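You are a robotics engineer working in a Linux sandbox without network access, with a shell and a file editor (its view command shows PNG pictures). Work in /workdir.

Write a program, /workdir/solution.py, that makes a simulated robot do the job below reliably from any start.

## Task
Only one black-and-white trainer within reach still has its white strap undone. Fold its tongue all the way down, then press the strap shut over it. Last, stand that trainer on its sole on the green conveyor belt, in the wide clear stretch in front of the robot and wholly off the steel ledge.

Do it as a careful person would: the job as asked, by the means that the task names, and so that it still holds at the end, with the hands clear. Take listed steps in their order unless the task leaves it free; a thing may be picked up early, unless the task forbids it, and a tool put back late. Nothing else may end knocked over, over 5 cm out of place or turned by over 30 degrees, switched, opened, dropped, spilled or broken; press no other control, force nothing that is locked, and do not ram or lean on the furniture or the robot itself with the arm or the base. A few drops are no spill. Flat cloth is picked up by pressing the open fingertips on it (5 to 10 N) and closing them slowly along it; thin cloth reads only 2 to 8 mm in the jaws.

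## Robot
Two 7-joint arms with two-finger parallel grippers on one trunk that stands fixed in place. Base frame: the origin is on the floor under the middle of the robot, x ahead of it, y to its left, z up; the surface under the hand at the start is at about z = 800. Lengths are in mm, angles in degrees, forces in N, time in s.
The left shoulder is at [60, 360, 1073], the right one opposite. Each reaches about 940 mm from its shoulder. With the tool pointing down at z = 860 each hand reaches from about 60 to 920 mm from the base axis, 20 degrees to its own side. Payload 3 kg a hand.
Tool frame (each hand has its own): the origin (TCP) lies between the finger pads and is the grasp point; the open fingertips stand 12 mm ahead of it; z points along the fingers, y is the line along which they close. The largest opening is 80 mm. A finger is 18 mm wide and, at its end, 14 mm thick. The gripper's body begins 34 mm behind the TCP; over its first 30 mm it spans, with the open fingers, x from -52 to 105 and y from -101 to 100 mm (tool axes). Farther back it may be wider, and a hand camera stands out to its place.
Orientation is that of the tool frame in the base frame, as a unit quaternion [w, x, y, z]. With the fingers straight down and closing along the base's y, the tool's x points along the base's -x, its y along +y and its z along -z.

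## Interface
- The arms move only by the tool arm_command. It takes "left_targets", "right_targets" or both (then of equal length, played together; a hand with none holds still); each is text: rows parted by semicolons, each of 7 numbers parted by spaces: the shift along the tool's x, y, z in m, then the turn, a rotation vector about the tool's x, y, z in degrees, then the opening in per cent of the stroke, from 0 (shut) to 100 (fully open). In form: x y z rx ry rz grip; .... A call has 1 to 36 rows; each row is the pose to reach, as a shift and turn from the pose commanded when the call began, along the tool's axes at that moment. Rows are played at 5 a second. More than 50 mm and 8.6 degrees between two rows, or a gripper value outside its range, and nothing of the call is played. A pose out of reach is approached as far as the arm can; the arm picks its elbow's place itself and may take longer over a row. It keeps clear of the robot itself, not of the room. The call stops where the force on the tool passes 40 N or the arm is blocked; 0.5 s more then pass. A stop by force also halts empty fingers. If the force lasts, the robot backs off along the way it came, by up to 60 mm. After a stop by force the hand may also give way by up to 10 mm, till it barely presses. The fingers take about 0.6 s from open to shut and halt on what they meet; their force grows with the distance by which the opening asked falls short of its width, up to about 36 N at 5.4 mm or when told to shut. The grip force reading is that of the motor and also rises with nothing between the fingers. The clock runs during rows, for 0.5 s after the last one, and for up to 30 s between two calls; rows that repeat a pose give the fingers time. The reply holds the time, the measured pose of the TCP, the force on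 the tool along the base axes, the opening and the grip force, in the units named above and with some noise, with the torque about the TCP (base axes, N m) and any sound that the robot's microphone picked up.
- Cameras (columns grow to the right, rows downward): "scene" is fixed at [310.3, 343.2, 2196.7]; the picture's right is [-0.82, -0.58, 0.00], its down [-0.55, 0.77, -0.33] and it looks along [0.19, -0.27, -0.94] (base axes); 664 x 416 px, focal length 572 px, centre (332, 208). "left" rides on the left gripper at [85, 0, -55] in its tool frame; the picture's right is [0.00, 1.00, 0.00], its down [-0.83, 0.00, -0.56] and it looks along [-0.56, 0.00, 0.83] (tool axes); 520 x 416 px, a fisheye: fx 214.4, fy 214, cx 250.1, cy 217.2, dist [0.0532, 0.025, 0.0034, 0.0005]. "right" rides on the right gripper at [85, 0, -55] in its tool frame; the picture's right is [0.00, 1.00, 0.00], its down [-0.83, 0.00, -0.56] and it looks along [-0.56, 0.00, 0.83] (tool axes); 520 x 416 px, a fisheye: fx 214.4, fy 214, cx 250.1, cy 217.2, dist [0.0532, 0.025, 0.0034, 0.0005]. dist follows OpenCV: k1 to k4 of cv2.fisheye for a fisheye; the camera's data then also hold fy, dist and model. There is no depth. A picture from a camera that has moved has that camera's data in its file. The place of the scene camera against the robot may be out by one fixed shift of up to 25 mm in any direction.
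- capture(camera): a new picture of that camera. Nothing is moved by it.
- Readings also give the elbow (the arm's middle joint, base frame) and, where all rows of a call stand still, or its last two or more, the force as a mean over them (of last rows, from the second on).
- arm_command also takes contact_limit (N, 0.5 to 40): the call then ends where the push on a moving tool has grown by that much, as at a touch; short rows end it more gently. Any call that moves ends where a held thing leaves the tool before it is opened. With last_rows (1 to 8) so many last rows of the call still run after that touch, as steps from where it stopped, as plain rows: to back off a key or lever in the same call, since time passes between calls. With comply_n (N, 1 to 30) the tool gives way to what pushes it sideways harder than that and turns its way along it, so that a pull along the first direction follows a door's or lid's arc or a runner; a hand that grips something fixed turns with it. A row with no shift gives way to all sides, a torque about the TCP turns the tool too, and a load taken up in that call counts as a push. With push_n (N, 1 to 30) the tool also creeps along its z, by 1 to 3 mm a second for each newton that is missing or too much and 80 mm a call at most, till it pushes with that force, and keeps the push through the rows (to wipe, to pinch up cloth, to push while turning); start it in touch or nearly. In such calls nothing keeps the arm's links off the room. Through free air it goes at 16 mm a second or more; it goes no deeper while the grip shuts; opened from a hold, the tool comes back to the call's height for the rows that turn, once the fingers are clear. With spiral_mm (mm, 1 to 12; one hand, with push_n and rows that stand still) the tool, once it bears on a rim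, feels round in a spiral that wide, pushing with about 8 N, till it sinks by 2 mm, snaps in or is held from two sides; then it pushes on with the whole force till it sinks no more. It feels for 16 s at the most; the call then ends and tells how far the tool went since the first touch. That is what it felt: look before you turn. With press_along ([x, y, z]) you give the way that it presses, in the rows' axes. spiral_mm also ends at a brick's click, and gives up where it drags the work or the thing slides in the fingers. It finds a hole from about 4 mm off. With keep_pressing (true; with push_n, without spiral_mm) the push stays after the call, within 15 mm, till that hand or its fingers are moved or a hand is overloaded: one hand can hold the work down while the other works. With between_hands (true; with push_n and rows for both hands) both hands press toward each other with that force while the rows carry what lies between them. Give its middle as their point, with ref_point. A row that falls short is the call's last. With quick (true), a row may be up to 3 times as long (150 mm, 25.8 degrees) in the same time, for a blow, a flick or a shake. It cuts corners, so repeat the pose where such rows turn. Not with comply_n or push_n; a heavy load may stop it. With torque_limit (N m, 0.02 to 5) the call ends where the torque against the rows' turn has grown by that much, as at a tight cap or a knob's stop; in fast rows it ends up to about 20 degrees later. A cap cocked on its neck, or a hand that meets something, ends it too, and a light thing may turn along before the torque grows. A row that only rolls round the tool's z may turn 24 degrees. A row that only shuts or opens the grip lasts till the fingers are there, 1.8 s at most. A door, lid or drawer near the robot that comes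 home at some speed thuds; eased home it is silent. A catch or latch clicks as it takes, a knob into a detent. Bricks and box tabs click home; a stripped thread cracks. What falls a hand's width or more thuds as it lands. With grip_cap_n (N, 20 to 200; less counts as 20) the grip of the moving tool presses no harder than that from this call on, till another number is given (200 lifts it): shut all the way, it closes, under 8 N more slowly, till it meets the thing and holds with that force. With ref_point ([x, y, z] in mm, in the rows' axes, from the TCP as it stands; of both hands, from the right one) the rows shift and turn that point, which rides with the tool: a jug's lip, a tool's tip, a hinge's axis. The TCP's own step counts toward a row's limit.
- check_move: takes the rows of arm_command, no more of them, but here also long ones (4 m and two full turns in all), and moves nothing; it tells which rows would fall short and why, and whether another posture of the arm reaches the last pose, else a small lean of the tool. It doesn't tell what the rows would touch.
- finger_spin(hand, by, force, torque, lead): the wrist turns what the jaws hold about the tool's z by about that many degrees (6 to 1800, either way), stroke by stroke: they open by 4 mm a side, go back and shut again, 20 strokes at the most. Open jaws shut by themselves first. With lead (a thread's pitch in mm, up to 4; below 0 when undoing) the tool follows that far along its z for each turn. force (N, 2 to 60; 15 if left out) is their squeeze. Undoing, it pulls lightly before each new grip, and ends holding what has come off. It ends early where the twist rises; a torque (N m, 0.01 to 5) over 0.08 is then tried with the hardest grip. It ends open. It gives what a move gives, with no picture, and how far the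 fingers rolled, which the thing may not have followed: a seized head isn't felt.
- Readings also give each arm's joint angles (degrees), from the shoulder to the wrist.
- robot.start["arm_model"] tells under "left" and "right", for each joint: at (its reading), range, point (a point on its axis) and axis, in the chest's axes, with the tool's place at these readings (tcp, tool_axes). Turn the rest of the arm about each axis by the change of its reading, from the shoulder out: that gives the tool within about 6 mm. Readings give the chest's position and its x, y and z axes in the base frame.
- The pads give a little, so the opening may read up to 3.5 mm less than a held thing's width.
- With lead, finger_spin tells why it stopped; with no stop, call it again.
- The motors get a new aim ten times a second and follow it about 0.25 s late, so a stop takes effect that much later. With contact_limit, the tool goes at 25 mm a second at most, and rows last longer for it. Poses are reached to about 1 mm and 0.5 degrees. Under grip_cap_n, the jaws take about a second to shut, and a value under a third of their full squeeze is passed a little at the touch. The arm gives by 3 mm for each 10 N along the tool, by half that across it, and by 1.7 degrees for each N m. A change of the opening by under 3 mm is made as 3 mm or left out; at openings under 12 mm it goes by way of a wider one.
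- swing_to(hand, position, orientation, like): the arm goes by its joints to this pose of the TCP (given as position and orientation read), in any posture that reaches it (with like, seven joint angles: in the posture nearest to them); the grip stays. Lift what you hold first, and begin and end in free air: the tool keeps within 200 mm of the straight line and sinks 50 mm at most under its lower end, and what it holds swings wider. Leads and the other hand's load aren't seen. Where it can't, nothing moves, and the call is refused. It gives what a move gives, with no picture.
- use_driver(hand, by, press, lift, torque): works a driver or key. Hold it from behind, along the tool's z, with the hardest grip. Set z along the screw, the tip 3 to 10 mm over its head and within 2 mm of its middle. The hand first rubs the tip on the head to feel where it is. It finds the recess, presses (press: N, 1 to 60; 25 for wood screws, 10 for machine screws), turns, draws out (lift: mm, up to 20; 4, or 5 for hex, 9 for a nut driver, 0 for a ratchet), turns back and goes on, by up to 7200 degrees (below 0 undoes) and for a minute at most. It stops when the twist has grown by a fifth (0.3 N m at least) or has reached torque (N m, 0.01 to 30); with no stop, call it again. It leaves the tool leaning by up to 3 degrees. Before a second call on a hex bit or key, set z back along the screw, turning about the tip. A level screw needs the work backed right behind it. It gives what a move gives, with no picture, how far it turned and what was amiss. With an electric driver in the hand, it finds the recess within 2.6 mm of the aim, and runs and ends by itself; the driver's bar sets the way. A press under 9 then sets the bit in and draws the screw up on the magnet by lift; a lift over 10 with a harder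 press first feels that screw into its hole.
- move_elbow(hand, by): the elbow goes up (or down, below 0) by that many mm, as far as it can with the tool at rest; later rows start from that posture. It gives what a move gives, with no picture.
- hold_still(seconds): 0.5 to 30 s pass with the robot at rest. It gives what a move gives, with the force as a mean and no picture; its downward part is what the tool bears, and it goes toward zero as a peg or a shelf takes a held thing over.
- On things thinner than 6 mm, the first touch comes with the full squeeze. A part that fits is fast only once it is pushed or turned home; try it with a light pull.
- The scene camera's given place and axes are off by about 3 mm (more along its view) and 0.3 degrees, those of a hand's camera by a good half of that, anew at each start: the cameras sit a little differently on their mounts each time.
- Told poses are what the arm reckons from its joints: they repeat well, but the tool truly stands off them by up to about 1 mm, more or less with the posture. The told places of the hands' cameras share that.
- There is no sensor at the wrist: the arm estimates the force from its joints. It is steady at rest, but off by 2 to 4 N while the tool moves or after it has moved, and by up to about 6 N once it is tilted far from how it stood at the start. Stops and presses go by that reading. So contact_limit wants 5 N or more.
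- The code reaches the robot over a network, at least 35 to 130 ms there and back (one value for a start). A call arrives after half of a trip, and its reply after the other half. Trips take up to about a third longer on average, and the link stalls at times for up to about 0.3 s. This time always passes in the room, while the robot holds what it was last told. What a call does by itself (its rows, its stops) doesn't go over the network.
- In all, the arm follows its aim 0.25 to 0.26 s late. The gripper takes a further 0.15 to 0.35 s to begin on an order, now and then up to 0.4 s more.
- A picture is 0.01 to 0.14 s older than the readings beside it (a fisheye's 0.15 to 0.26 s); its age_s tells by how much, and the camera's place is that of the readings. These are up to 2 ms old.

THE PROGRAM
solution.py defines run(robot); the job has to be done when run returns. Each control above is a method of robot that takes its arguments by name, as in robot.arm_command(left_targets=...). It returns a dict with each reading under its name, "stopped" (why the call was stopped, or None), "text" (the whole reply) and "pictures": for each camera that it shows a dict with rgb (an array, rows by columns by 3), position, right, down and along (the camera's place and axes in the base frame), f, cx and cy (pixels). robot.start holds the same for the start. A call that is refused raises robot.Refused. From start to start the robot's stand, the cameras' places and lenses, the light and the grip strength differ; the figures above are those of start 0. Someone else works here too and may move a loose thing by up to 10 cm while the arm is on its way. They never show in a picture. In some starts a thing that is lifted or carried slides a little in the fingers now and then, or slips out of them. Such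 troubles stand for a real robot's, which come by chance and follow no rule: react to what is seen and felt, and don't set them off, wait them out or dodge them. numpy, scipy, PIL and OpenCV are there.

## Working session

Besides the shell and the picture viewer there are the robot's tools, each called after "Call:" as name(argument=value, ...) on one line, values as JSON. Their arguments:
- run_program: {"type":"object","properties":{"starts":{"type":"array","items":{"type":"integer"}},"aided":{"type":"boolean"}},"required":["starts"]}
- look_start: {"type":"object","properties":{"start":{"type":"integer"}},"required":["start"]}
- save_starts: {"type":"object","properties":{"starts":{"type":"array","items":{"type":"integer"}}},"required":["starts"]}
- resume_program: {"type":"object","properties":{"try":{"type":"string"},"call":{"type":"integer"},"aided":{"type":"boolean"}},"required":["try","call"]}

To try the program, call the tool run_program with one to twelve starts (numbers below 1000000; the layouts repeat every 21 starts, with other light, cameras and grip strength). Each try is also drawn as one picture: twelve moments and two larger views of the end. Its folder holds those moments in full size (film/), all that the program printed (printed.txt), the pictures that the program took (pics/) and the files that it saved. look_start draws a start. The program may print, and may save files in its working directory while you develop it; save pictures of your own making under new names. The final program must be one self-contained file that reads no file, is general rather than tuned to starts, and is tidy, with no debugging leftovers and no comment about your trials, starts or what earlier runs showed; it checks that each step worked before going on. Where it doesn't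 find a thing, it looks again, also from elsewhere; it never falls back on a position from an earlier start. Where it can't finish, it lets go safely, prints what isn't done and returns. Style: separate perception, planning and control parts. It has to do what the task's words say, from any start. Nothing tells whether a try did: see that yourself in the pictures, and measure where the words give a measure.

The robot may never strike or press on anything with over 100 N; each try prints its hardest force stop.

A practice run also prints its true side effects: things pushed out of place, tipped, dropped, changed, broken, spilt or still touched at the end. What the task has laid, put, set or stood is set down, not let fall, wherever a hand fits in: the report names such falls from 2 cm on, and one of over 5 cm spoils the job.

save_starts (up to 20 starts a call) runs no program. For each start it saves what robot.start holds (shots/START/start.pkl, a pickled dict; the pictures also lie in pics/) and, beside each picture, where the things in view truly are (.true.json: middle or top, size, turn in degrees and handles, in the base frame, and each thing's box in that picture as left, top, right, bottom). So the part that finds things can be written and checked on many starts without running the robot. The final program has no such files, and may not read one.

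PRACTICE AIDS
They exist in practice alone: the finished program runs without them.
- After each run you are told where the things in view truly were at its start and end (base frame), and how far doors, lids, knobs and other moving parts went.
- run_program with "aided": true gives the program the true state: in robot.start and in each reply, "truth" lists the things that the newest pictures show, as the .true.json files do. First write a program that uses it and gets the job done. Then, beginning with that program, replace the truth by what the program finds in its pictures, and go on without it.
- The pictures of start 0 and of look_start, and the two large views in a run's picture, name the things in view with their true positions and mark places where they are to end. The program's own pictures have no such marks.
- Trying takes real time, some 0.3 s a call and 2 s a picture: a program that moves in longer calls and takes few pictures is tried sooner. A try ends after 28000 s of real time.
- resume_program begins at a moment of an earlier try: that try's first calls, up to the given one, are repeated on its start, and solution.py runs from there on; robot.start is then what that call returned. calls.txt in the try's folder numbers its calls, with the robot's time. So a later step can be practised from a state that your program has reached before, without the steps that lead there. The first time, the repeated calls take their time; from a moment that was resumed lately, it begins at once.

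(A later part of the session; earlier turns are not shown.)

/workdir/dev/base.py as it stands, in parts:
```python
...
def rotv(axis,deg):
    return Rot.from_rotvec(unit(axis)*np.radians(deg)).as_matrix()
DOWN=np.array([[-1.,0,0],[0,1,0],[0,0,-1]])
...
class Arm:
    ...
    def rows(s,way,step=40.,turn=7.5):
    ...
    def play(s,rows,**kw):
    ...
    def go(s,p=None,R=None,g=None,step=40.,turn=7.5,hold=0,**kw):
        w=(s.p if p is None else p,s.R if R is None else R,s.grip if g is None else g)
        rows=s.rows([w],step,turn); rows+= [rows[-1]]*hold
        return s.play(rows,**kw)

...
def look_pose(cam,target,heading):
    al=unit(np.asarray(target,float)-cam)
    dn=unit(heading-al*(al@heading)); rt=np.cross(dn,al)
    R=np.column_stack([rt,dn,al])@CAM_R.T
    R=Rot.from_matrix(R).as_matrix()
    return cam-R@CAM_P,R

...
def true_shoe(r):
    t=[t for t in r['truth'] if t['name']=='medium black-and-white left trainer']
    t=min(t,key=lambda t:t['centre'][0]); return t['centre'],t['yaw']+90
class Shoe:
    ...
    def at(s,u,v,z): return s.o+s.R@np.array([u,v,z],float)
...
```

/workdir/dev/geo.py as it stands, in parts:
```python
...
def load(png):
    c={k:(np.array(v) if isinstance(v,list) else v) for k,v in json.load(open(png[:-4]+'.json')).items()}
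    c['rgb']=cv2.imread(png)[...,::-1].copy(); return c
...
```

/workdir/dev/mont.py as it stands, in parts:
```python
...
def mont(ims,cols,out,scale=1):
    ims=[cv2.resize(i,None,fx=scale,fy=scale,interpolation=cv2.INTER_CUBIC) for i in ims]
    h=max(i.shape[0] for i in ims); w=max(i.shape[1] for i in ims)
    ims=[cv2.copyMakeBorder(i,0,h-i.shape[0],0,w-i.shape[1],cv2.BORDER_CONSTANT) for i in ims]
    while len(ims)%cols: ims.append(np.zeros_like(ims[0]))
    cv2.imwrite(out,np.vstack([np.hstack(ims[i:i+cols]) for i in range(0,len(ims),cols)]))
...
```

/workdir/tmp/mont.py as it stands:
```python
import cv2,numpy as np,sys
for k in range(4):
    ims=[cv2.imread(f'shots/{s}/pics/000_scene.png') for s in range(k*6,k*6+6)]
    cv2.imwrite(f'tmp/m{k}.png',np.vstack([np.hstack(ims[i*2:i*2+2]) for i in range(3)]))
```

View /workdir/tmp/a.png

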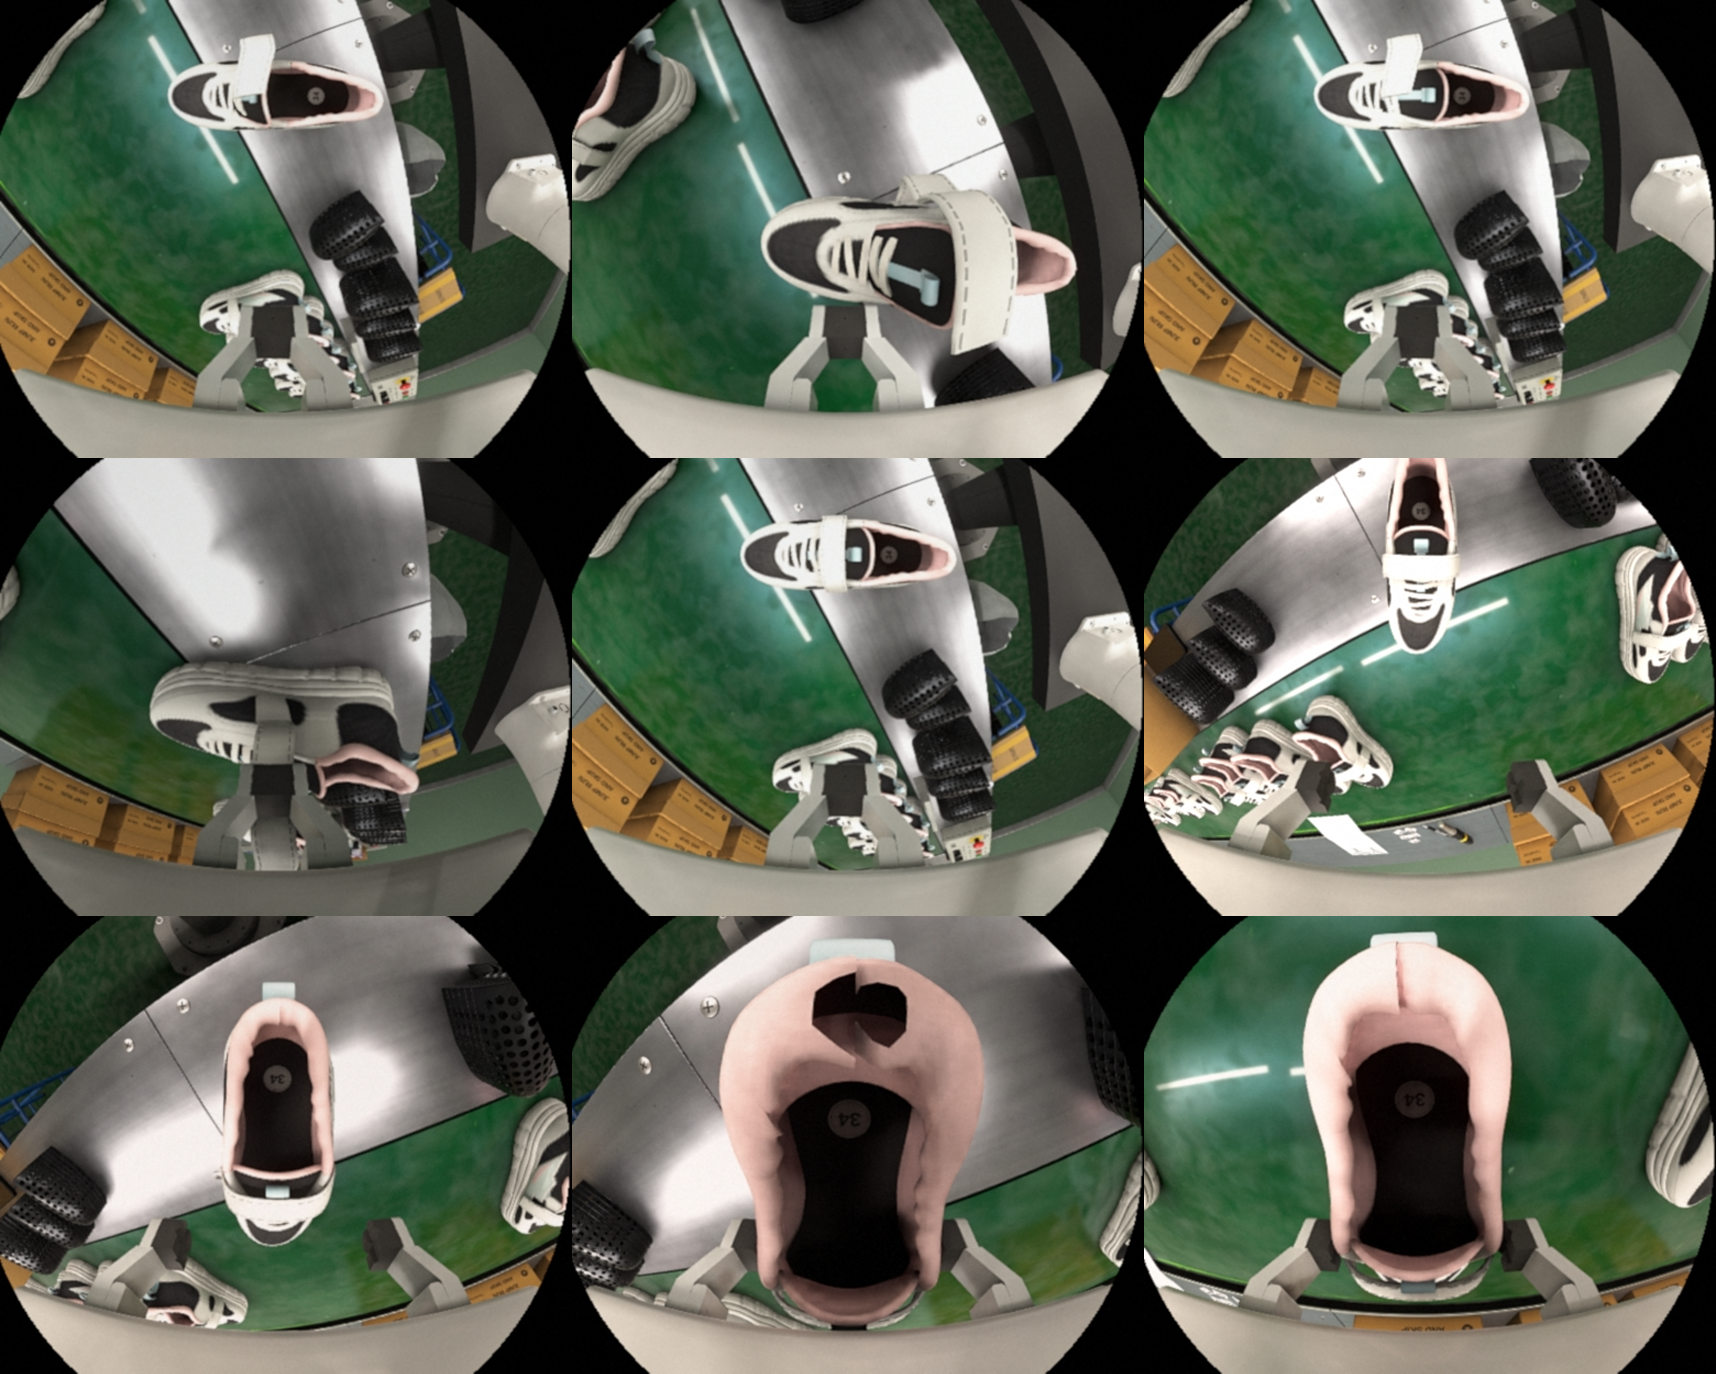

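```bash
cd /workdir; cat > dev/t6.py <<'E'
def run(robot):
    q=lambda a,r:(print('STOP',r['stopped'][:60],np.round(a.mp),a.force) if r['stopped'] else None)
    L=Arm(robot,'left',q); A=Arm(robot,'right',q)
    rec=[]; last=[Shoe(*true_shoe(robot.start))]
    def look(cam,tag):
        r=robot.capture(camera=cam)
        T=[t for t in r['truth'] if t['name']=='medium black-and-white left trainer']
        t=min(T,key=lambda t:t['centre'][0])
        ang={x['name'][-5:]:x['now'] for x in r['truth'] if 'now' in x and 'collar' not in x['name'] and np.hypot(*(np.array(x['centre'][:2])-t['centre'][:2]))<55}
        rec.append(dict(tag=tag,pic=r['pictures'][cam],shoe=t,ang=ang))
        last[0]=Shoe(t['centre'],t['yaw']+90); return ang
    L.go([350,520,1150])
    side=rotv([0,0,1],90)@DOWN
    def survey(tag,h):
        S=last[0]
        for (u,v,z,hd) in [(0,0,30,0),(-60,0,10,0),(-130,0,-20,0),(-70,55,10,0),(50,50,20,0),(90,0,20,0),(50,-50,20,45),(-60,-60,10,45),(0,-130,-20,90),(0,-60,10,90),(70,0,20,90),(-70,0,20,90),(0,70,40,90)]:
            cam=S.at(u,v,h+z); head=rotv([0,0,1],hd)@S.u
            p,R=look_pose(cam,S.at(0,0,70)+head*45,head)
            A.go(p,R,100,hold=1); look('right',tag)
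    survey('open',285)
    S=last[0]
    A.go(A.p+[0,0,30],g=0)
    R=S.R@rotv([1,0,0],-25)@side
    tcp=lambda u,v,z:S.at(u,v,z)-12*R[:,2]
    A.play(A.rows([(tcp(45,45,200),R,0),(tcp(45,10,124),R,0),(tcp(45,10,124),R,0)]))
    way=[(tcp(31-56*np.cos(a)+12.5,10,68+56*np.sin(a)),R,0) for a in np.radians([75,62,52,42,35])]
    A.play(A.rows(way,step=6)); A.go(tcp(-2.5,10,91),step=3,hold=1)
    A.go(A.p-R[:,2]*130); look('right','tongue')
    survey('tongue',285)
    S=last[0]
    R=S.R@rotv([1,0,0],15)@side
    for angs in ([100,85,70],[70,58],[58,48],[48,44],[44,42,38]):
        a0=np.radians(angs[0])
        A.play(A.rows([(tcp(2,-80,210),R,0),(tcp(2,-72,112),R,0)]))
        way=[(tcp(2,-38.5+50*np.cos(a)-9,62+50*np.sin(a)),R,0) for a in np.radians(angs)]
        A.play(A.rows(way,step=6)+[way[-1]]); a1=look('right','push')
        A.go(A.p+S.R@[0,-50,30]); A.go(A.p+[0,0,80])
        p,Q=look_pose(S.at(-10,-20,300),S.at(0,40,70),S.v); A.go(p,Q,hold=5); print(a1,look('right','part'))
        p,Q=look_pose(S.at(-10,60,310),S.at(0,60,70),S.v); A.go(p,Q,hold=1); look('right','part')
    survey('shut',240)
    pickle.dump(rec,open('rec.pkl','wb'))
E
cat dev/base.py dev/t6.py > solution.py
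```

```text
(no output)
```

Call:
run_program(starts=[0], aided=true)

```text
start 0: the program ran to its end; ended at 137 s after 130 calls; force stops 0; side effects: none; picture: runs/012_start0/film.png
truly, at the start (base frame, mm): shoe tongue middle [510.0, 39.0, 898.0], turned to 35.0 degrees (shut 0.0, open 75.0); hook-and-loop strap middle [484.0, -2.0, 891.0], turned to 60.0 degrees (shut 0.0, open 88.0); medium black-and-white left trainer middle [502.0, 42.0, 853.0], turned -115.0 degrees; conveyor belt top [850.0, 80.0, 800.0], turned -90.0 degrees; outer side of the collar middle [662.0, 326.0, 874.0], turned to -0.0 degrees (shut 0.0, open 28.0); shoe tongue middle [691.0, 357.0, 882.0], turned to -0.0 degrees (shut 0.0, open 75.0); inner side of the collar middle [657.0, 384.0, 874.0], turned to -0.0 degrees (shut 0.0, open 28.0); hook-and-loop strap middle [697.0, 376.0, 887.0], turned to -0.0 degrees (shut 0.0, open 88.0); inner side of the collar middle [649.0, 414.0, 874.0], turned to -0.0 degrees (shut 0.0, open 28.0); hook-and-loop strap middle [687.0, 430.0, 887.0], turned to -0.0 degrees (shut 0.0, open 88.0); strap end middle [492.0, 15.0, 946.0], turned to 48.0 degrees (shut 0.0, open 70.0); strap end middle [701.0, 326.0, 873.0], turned to -0.0 degrees (shut 0.0, open 70.0); shoe tongue middle [677.0, 447.0, 882.0], turned to -0.0 degrees (shut 0.0, open 75.0); outer side of the collar middle [642.0, 472.0, 874.0], turned to -0.0 degrees (shut 0.0, open 28.0); large shoe form middle [457.0, 409.0, 883.0], turned -86.0 degrees; strap end middle [681.0, 480.0, 873.0], turned to -0.0 degrees (shut 0.0, open 70.0)
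truly, at the end (base frame, mm): shoe tongue middle [512.0, 76.0, 880.0], turned to -0.0 degrees (shut 0.0, open 75.0); hook-and-loop strap middle [509.0, 57.0, 885.0], turned to -0.0 degrees (shut 0.0, open 88.0); medium black-and-white left trainer middle [516.0, 73.0, 853.0], turned -121.0 degrees; conveyor belt top [850.0, 80.0, 800.0], turned -90.0 degrees; outer side of the collar middle [501.0, 116.0, 872.0], turned to -0.0 degrees (shut 0.0, open 28.0); strap end middle [535.0, 99.0, 871.0], turned to -0.0 degrees (shut 0.0, open 70.0); inner side of the collar middle [472.0, 68.0, 872.0], turned to -0.0 degrees (shut 0.0, open 28.0); medium shoe form middle [478.0, 260.0, 855.0], turned -67.0 degrees; medium shoe form middle [478.0, 260.0, 848.0], turned -67.0 degrees; medium shoe form middle [478.0, 260.0, 841.0], turned -67.0 degrees; medium shoe form middle [478.0, 260.0, 834.0], turned -67.0 degrees; medium shoe form middle [478.0, 260.0, 827.0], turned -67.0 degrees; medium shoe form middle [478.0, 260.0, 820.0], turned -67.0 degrees; small shoe form middle [459.0, 325.0, 838.0], turned -84.0 degrees; small shoe form middle [459.0, 325.0, 831.0], turned -84.0 degrees; outer side of the collar middle [662.0, 326.0, 874.0], turned to -0.0 degrees (shut 0.0, open 28.0)
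truly, parts that move: shoe tongue turns from 0 (shut) to 75 (open) degrees: 35 at the start, 35 to 35 on the way, 35 at the end; hook-and-loop strap turns from 0 (shut) to 88 (open) degrees: 60 at the start, 60 to 60 on the way, 60 at the end; outer side of the collar turns from 0 (shut) to 28 (open) degrees: -0 at the start, -0 to -0 on the way, -0 at the end; shoe tongue turns from 0 (shut) to 75 (open) degrees: -0 at the start, -0 to -0 on the way, -0 at the end; inner side of the collar turns from 0 (shut) to 28 (open) degrees: -0 at the start, -0 to -0 on the way, -0 at the end; hook-and-loop strap turns from 0 (shut) to 88 (open) degrees: -0 at the start, -0 to -0 on the way, -0 at the end; inner side of the collar turns from 0 (shut) to 28 (open) degrees: -0 at the start, -0 to -0 on the way, -0 at the end; hook-and-loop strap turns from 0 (shut) to 88 (open) degrees: -0 at the start, -0 to -0 on the way, -0 at the end
{'ongue': -0.0, 'strap': -0.0, 'p end': -0.0} {'ongue': -0.0, 'strap': -0.0, 'p end': -0.0}
{'ongue': -0.0, 'strap': -0.0, 'p end': -0.0} {'ongue': -0.0, 'strap': -0.0, 'p end': -0.0}
{'ongue': -0.0, 'strap': -0.0, 'p end': -0.0} {'ongue': -0.0, 'strap': -0.0, 'p end': -0.0}
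{'ongue': -0.0, 'strap': -0.0, 'p end': -0.0} {'ongue': -0.0, 'strap': -0.0, 'p end': -0.0}
{'ongue': -0.0, 'strap': -0.0, 'p end': -0.0} {'ongue': -0.0, 'strap': -0.0, 'p end': -0.0}
```

```bash
cd /workdir; python3 - <<'E'
import pickle
R=pickle.load(open('runs/012_start0/rec.pkl','rb'))
prev=None
for i,r in enumerate(R):
    k=(r['tag'],r['shoe']['centre'],r['shoe']['yaw'],r['shoe']['tilt'],list(r['ang'].values()))
    if k!=prev: print(i,*k)
    prev=k
E
sed -n 60,72p runs/012_start0/calls.txt | tr '\n' ';'
```

```text
0 open [502.0, 42.0, 853.0] -115.0 0 [35.0, 60.0, 48.0]
13 tongue [498.0, 47.0, 853.0] -116.0 0 [-0.0, 60.1, 48.1]
27 push [499.0, 48.0, 853.0] -116.0 0 [-0.0, -0.0, -0.0]
28 part [499.0, 48.0, 853.0] -116.0 0 [-0.0, -0.0, -0.0]
30 push [505.0, 56.0, 853.0] -119.0 0 [-0.0, -0.0, -0.0]
31 part [505.0, 56.0, 853.0] -119.0 0 [-0.0, -0.0, -0.0]
33 push [509.0, 64.0, 853.0] -119.0 0 [-0.0, -0.0, -0.0]
34 part [509.0, 64.0, 853.0] -119.0 0 [-0.0, -0.0, -0.0]
36 push [513.0, 68.0, 853.0] -121.0 0 [-0.0, -0.0, -0.0]
37 part [513.0, 68.0, 853.0] -121.0 0 [-0.0, -0.0, -0.0]
39 push [516.0, 73.0, 853.0] -121.0 0 [-0.0, -0.0, -0.0]
40 part [516.0, 73.0, 853.0] -121.0 0 [-0.0, -0.0, -0.0]
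42 shut [516.0, 73.0, 853.0] -121.0 0 [-0.0, -0.0, -0.0]
60 58.8 s arm_command;61 61.3 s arm_command;62 61.3 s capture;63 62.3 s arm_command;64 63.2 s arm_command;65 65.8 s arm_command;66 65.8 s capture;67 67.1 s arm_command;68 67.1 s capture;69 69.7 s arm_command;70 72.3 s arm_command;71 72.3 s capture;72 73.3 s arm_command;
```

```bash
cd /workdir; ls; ls dev runs shots | head -100; cat dev/base.py; cat dev/t4.py; cat dev/geo.py; cat dev/mont.py
```

```text
dev
pics
runs
shots
solution.py
start0
tmp
dev:
base.py
fing.py
geo.py
mont.py
survey.py
t1.py
t2.py
t3.py
t4.py
t5.py
t6.py

runs:
003_start0
004_start0
005_start0
006_start0
007_start0
008_start1
008_start2
008_start3
008_start4
008_start5
008_start6
009_start1
010_start1
011_start19
011_start2
011_start3
011_start4
011_start5
011_start6
011_start7
011_start8
012_start0

shots:
0
1
10
11
12
13
14
15
16
17
18
19
2
20
21
22
23
24
25
26
27
28
29
3
30
31
32
33
34
35
36
37
38
39
4
5
6
7
8
9
import numpy as np, cv2, pickle, json, time
from scipy.spatial.transform import Rotation as Rot

def unit(v):
    v=np.asarray(v,float); return v/np.linalg.norm(v)
def quat_R(q):
    return Rot.from_quat([q[1],q[2],q[3],q[0]]).as_matrix()
def R_quat(R):
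    x,y,z,w=Rot.from_matrix(R).as_quat(); return [w,x,y,z]
def rotv(axis,deg):
    return Rot.from_rotvec(unit(axis)*np.radians(deg)).as_matrix()
DOWN=np.array([[-1.,0,0],[0,1,0],[0,0,-1]])
CAM_P=np.array([85.,0,-55]); CAM_R=np.array([[0,1,0],[-0.8273,0,-0.5617],[-0.5617,0,0.8273]]).T

class Arm:
    def __init__(s,robot,side,log):
        s.robot=robot; s.side=side; s.log=log
        s.take(robot.start); s.p=s.mp.copy(); s.R=s.mR.copy(); s.grip=min(100,s.opening/0.8)
    def take(s,r):
        s.r=r
        s.mp=np.array(r[s.side+'_position']); s.mR=quat_R(r[s.side+'_orientation'])
        s.force=np.array(r[s.side+'_contact_force']); s.opening=r[s.side+'_opening']
    def rows(s,way,step=40.,turn=7.5):
        out=[]; p,R=s.p,s.R
        for (q,Q,g) in way:
            q=np.asarray(q,float)
            rv=Rot.from_matrix(R.T@Q).as_rotvec()
            n=max(1,int(np.ceil(max(np.linalg.norm(q-p)/step,np.degrees(np.linalg.norm(rv))/turn))))
            for k in range(1,n+1):
                out.append((p+(q-p)*k/n,R@Rot.from_rotvec(rv*k/n).as_matrix(),g))
            p,R=q,Q
        return out
    def text(s,rows):
        t=[]
        for p,R,g in rows:
            d=s.R.T@(p-s.p)/1000; rv=np.degrees(Rot.from_matrix(s.R.T@R).as_rotvec())
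            t.append(' '.join(f'{x:.5f}' for x in d)+' '+' '.join(f'{x:.3f}' for x in rv)+f' {g:.1f}')
        return '; '.join(t)
    def play(s,rows,**kw):
        while rows:
            part,rows=rows[:36],rows[36:]
            r=s.robot.arm_command(**{s.side+'_targets':s.text(part)},**kw)
            s.take(r); s.grip=part[-1][2]
            s.p,s.R=part[-1][0].copy(),part[-1][1].copy()
            if r['stopped'] or kw.get('push_n') or kw.get('comply_n'):
                s.p,s.R=s.mp.copy(),s.mR.copy()
            s.log(s,r)
            if r['stopped']: break
        return r
    def go(s,p=None,R=None,g=None,step=40.,turn=7.5,hold=0,**kw):
        w=(s.p if p is None else p,s.R if R is None else R,s.grip if g is None else g)
        rows=s.rows([w],step,turn); rows+= [rows[-1]]*hold
        return s.play(rows,**kw)

def log(a,r):
    print(f"t={r['clock']:.1f} {a.side} p={np.round(a.mp,1)} err={np.round(a.mp-a.p,1)} F={a.force} open={a.opening} gf={r[a.side+'_grasp_force']} stop={r['stopped']} pics={list(r.get('pictures',{}))}")
    extra=[l for l in r['text'].split('\n') if not l.startswith(('clock','left_','right_','chest'))]
    if extra: print('    ',extra)

def show_truth(r,near=(502,42)):
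    for t in r.get('truth',[]) or []:
        c=t.get('centre')
        if c and c[0]<620 and abs(c[1]-near[1])<200: print('     T',{k:v for k,v in t.items() if k not in('box','moves','shut_open')})

def look_pose(cam,target,heading):
    al=unit(np.asarray(target,float)-cam)
    dn=unit(heading-al*(al@heading)); rt=np.cross(dn,al)
    R=np.column_stack([rt,dn,al])@CAM_R.T
    R=Rot.from_matrix(R).as_matrix()
    return cam-R@CAM_P,R

def log(a,r):
    extra=[l for l in r['text'].split('\n') if not l.startswith(('clock','left_','right_','chest','left joints','right joints','truth'))]
    print(f"t={r['clock']:.1f} {a.side[0]} p={np.round(a.mp,1)} err={np.round(a.mp-a.p,1)} F={a.force} open={a.opening} gf={r[a.side+'_grasp_force']} stop={r['stopped']}",extra or '')
def truth(r,near):
    out=[]
    for t in r.get('truth',[]) or []:
        c=t.get('centre')
        if c and np.hypot(c[0]-near[0],c[1]-near[1])<110 and 'form' not in t['name']:
            out.append(f"{t['name'][-13:]}:"+(f"{t['now']}" if 'now' in t else f"{c} yaw {t['yaw']} tilt {t['tilt']}"))
    print('     T',' | '.join(out))
def true_shoe(r):
    t=[t for t in r['truth'] if t['name']=='medium black-and-white left trainer']
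    t=min(t,key=lambda t:t['centre'][0]); return t['centre'],t['yaw']+90
class Shoe:
    def __init__(s,c,deg):
        s.o=np.array([c[0],c[1],800.]); s.R=rotv([0,0,1],deg); s.u,s.v,s.z=s.R.T
    def at(s,u,v,z): return s.o+s.R@np.array([u,v,z],float)
    def loc(s,p): return np.round(s.R.T@(p-s.o),1)
def run(robot):
    q=lambda a,r:(print('STOP',r['stopped'][:60],np.round(a.mp),a.force) if r['stopped'] and 'as much as' not in r['stopped'] else None)
    L=Arm(robot,'left',q); A=Arm(robot,'right',q)
    belt=[t for t in robot.start['truth'] if t['name']=='conveyor belt'][0]['top']
    rec=[]; last=[Shoe(*true_shoe(robot.start))]
    def look(cam,tag):
        r=robot.capture(camera=cam)
        T=[t for t in r['truth'] if t['name']=='medium black-and-white left trainer']
        if not T: print(tag,'unseen'); return last[0]
        t=min(T,key=lambda t:np.hypot(*(np.array(t['centre'][:2])-(last[0].o[:2] if tag not in('placed','end','carry') else (800,belt[1])))))
        ang={x['name'][-5:]:x['now'] for x in r['truth'] if 'now' in x and 'collar' not in x['name'] and np.hypot(*(np.array(x['centre'][:2])-t['centre'][:2]))<55}
        if (np.linalg.norm(np.array(t['centre'][:2])-last[0].o[:2])>4 and tag!='carry') or t['tilt']>1 or tag=='top2': print(f"{max(A.r['clock'],L.r['clock']):.0f}",tag,[int(x) for x in t['centre']],t['yaw'],t['tilt'],list(ang.values()))
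        rec.append(dict(tag=tag,pic=r['pictures'][cam],shoe=t,ang=ang))
        last[0]=Shoe(t['centre'],t['yaw']+90); return last[0]
    L.go([400,480,1150]); A.go([400,-480,1150])
    S=look('scene','scene')
    side=rotv([0,0,1],90)@DOWN
    def top(tag):
        S=last[0]
        A.go(S.at(-10,85,275),S.R@side,0,hold=1); return look('right',tag)
    S=top('top0')
    for k in range(3):
        R=S.R@rotv([1,0,0],-25)@side
        tcp=lambda u,v,z:S.at(u,v,z)-12*R[:,2]
        A.play(A.rows([(tcp(45,45,200),R,0),(tcp(45,10,124),R,0),(tcp(45,10,124),R,0)]))
        S0=S; S=look('right','pre_tongue')
        if np.linalg.norm(S.o-S0.o)<4: break
        A.go(A.p-R[:,2]*100); S=top('top0')
    way=[(tcp(31-56*np.cos(a)+12.5,10,68+56*np.sin(a)),R,0) for a in np.radians([75,62,52,42,35])]
    A.play(A.rows(way,step=6))
    A.go(tcp(-2.5,10,91),step=3,hold=1)
    A.go(A.p-R[:,2]*110)
    S=top('top1')
    R=S.R@rotv([1,0,0],15)@side
    A.play(A.rows([(tcp(2,-80,210),R,0),(tcp(2,-72,112),R,0),(tcp(2,-72,112),R,0)]))
    S=look('right','pre_strap')
    way=[(tcp(2,-38.5+50*np.cos(a)-9,62+50*np.sin(a)),R,0) for a in np.radians([100,85,70,58,48])]
    A.play(A.rows(way,step=6))
    r=A.go(tcp(2,-10,85),step=3,contact_limit=12); print(S.loc(A.mp+12*R[:,2]),[l for l in r['text'].split('\n') if 'sound' in l or 'click' in l])
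    A.go(A.p+[0,0,100])
    S=top('top2')
    A.go([400,-480,1150],DOWN)
    look('scene','scene2')
    L.go(S.at(75,0,275),S.R@DOWN,100,hold=1); S=look('left','top3')
    L.go(S.at(-22,0,140),S.R@DOWN,100,hold=1); S=look('left','pre_grasp')
    L.go(S.at(-22,0,110),S.R@DOWN,100)
    L.go(S.at(-22,0,72),step=5,contact_limit=10)
    L.go(g=0,hold=2); print('grip',L.opening,L.r['left_grasp_force']); look('left','held')
    L.go(L.p+[0,0,12],step=4); look('left','lifted')
    G=Shoe((800,belt[1]+40),0)
    L.go(G.at(-22,0,84),DOWN,step=15,turn=3,hold=1); print('grip',L.opening,L.r['left_grasp_force'],np.round(L.mp-L.p)); look('left','carry')
    L.go(G.at(-22,0,66),step=3,contact_limit=6); print(G.loc(L.mp))
    L.go(g=100,hold=2)
    L.go(L.p+[0,0,60],step=15)
    L.go(G.at(-10,0,275),hold=1); look('left','placed')
    L.go([400,480,1150]); look('scene','end')
    pickle.dump(rec,open('rec.pkl','wb'))
import numpy as np,cv2,pickle,json
def project(cam,P):
    d=np.asarray(P,float)-cam['position']
    x,y,z=d@cam['right'],d@cam['down'],d@cam['along']
    if cam.get('model')=='fisheye':
        r=np.hypot(x,y)+1e-9; th=np.arctan2(r,z); k=cam['dist']; t2=th*th
        s=th*(1+t2*(k[0]+t2*(k[1]+t2*(k[2]+t2*k[3]))))/r
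        return np.stack([cam['cx']+cam['f']*x*s,cam['cy']+cam['fy']*y*s],-1)
    return np.stack([cam['cx']+cam['f']*x/z,cam['cy']+cam['f']*y/z],-1)
def ray(cam,px):
    px=np.asarray(px,float)
    x=(px[...,0]-cam['cx'])/cam['f']; y=(px[...,1]-cam['cy'])/cam.get('fy',cam['f'])
    if cam.get('model')=='fisheye':
        td=np.hypot(x,y)+1e-9; th=td.copy(); k=cam['dist']
        for _ in range(30):
            t2=th*th; th=0.5*th+0.5*td/(1+t2*(k[0]+t2*(k[1]+t2*(k[2]+t2*k[3]))))
        x,y,z=x/td*np.sin(th),y/td*np.sin(th),np.cos(th)
    else: z=np.ones_like(x)
    d=x[...,None]*cam['right']+y[...,None]*cam['down']+z[...,None]*cam['along']
    return d/np.linalg.norm(d,axis=-1,keepdims=True)
def load(png):
    c={k:(np.array(v) if isinstance(v,list) else v) for k,v in json.load(open(png[:-4]+'.json')).items()}
    c['rgb']=cv2.imread(png)[...,::-1].copy(); return c
def plane(cam,o,a,b,ra,rb,s=4,grid=20):
    A=np.arange(ra[0],ra[1],1/s); B=np.arange(rb[1],rb[0],-1/s)
    P=o+A[None,:,None]*a+B[:,None,None]*b
    px=project(cam,P).astype(np.float32)
    im=cv2.remap(cam['rgb'][...,::-1].copy(),px[...,0],px[...,1],cv2.INTER_CUBIC)
    if grid:
        ov=im.copy()
        for x in range(int(np.ceil(ra[0]/grid))*grid,ra[1],grid):
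            X=int((x-ra[0])*s); cv2.line(ov,(X,0),(X,im.shape[0]),(0,255,255),1); cv2.putText(im,str(x),(X+2,12),0,0.4,(0,0,255),1)
        for y in range(int(np.ceil(rb[0]/grid))*grid,rb[1],grid):
            Y=int((rb[1]-y)*s); cv2.line(ov,(0,Y),(im.shape[1],Y),(0,255,255),1); cv2.putText(im,str(y),(2,Y-2),0,0.4,(0,0,255),1)
        im=cv2.addWeighted(im,0.7,ov,0.3,0)
    return im
def frame(c,deg):
    u=np.array([np.cos(np.radians(deg)),np.sin(np.radians(deg)),0]); return np.array([c[0],c[1],800.]),u,np.array([-u[1],u[0],0]),np.array([0,0,1.])
import cv2,numpy as np,sys
def mont(ims,cols,out,scale=1):
    ims=[cv2.resize(i,None,fx=scale,fy=scale,interpolation=cv2.INTER_CUBIC) for i in ims]
    h=max(i.shape[0] for i in ims); w=max(i.shape[1] for i in ims)
    ims=[cv2.copyMakeBorder(i,0,h-i.shape[0],0,w-i.shape[1],cv2.BORDER_CONSTANT) for i in ims]
    while len(ims)%cols: ims.append(np.zeros_like(ims[0]))
    cv2.imwrite(out,np.vstack([np.hstack(ims[i:i+cols]) for i in range(0,len(ims),cols)]))
if __name__=='__main__':
    mont([cv2.imread(f) for f in sys.argv[4:]],int(sys.argv[2]),sys.argv[1],float(sys.argv[3]))
```

```bash
cd /workdir; python -c "
import sys; sys.path.insert(0,'dev')
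from mont import *
ims=[cv2.imread(f'shots/{n}/pics/000_scene.png') for n in range(12)]
mont(ims,3,'tmp/scenes.png',0.9)
import pickle
rec=pickle.load(open('runs/011_start2/rec.pkl','rb'))
mont([r['pic']['rgb'][...,::-1].copy() for r in rec if r['pic']['rgb'].shape[1]==520],3,'tmp/rec2.png',1)
print([r['tag'] for r in rec])
"
```

```text
['scene', 'top0', 'pre_tongue', 'top1', 'pre_strap', 'top2', 'scene2', 'top3', 'pre_grasp', 'held', 'lifted', 'carry', 'placed', 'end']
```

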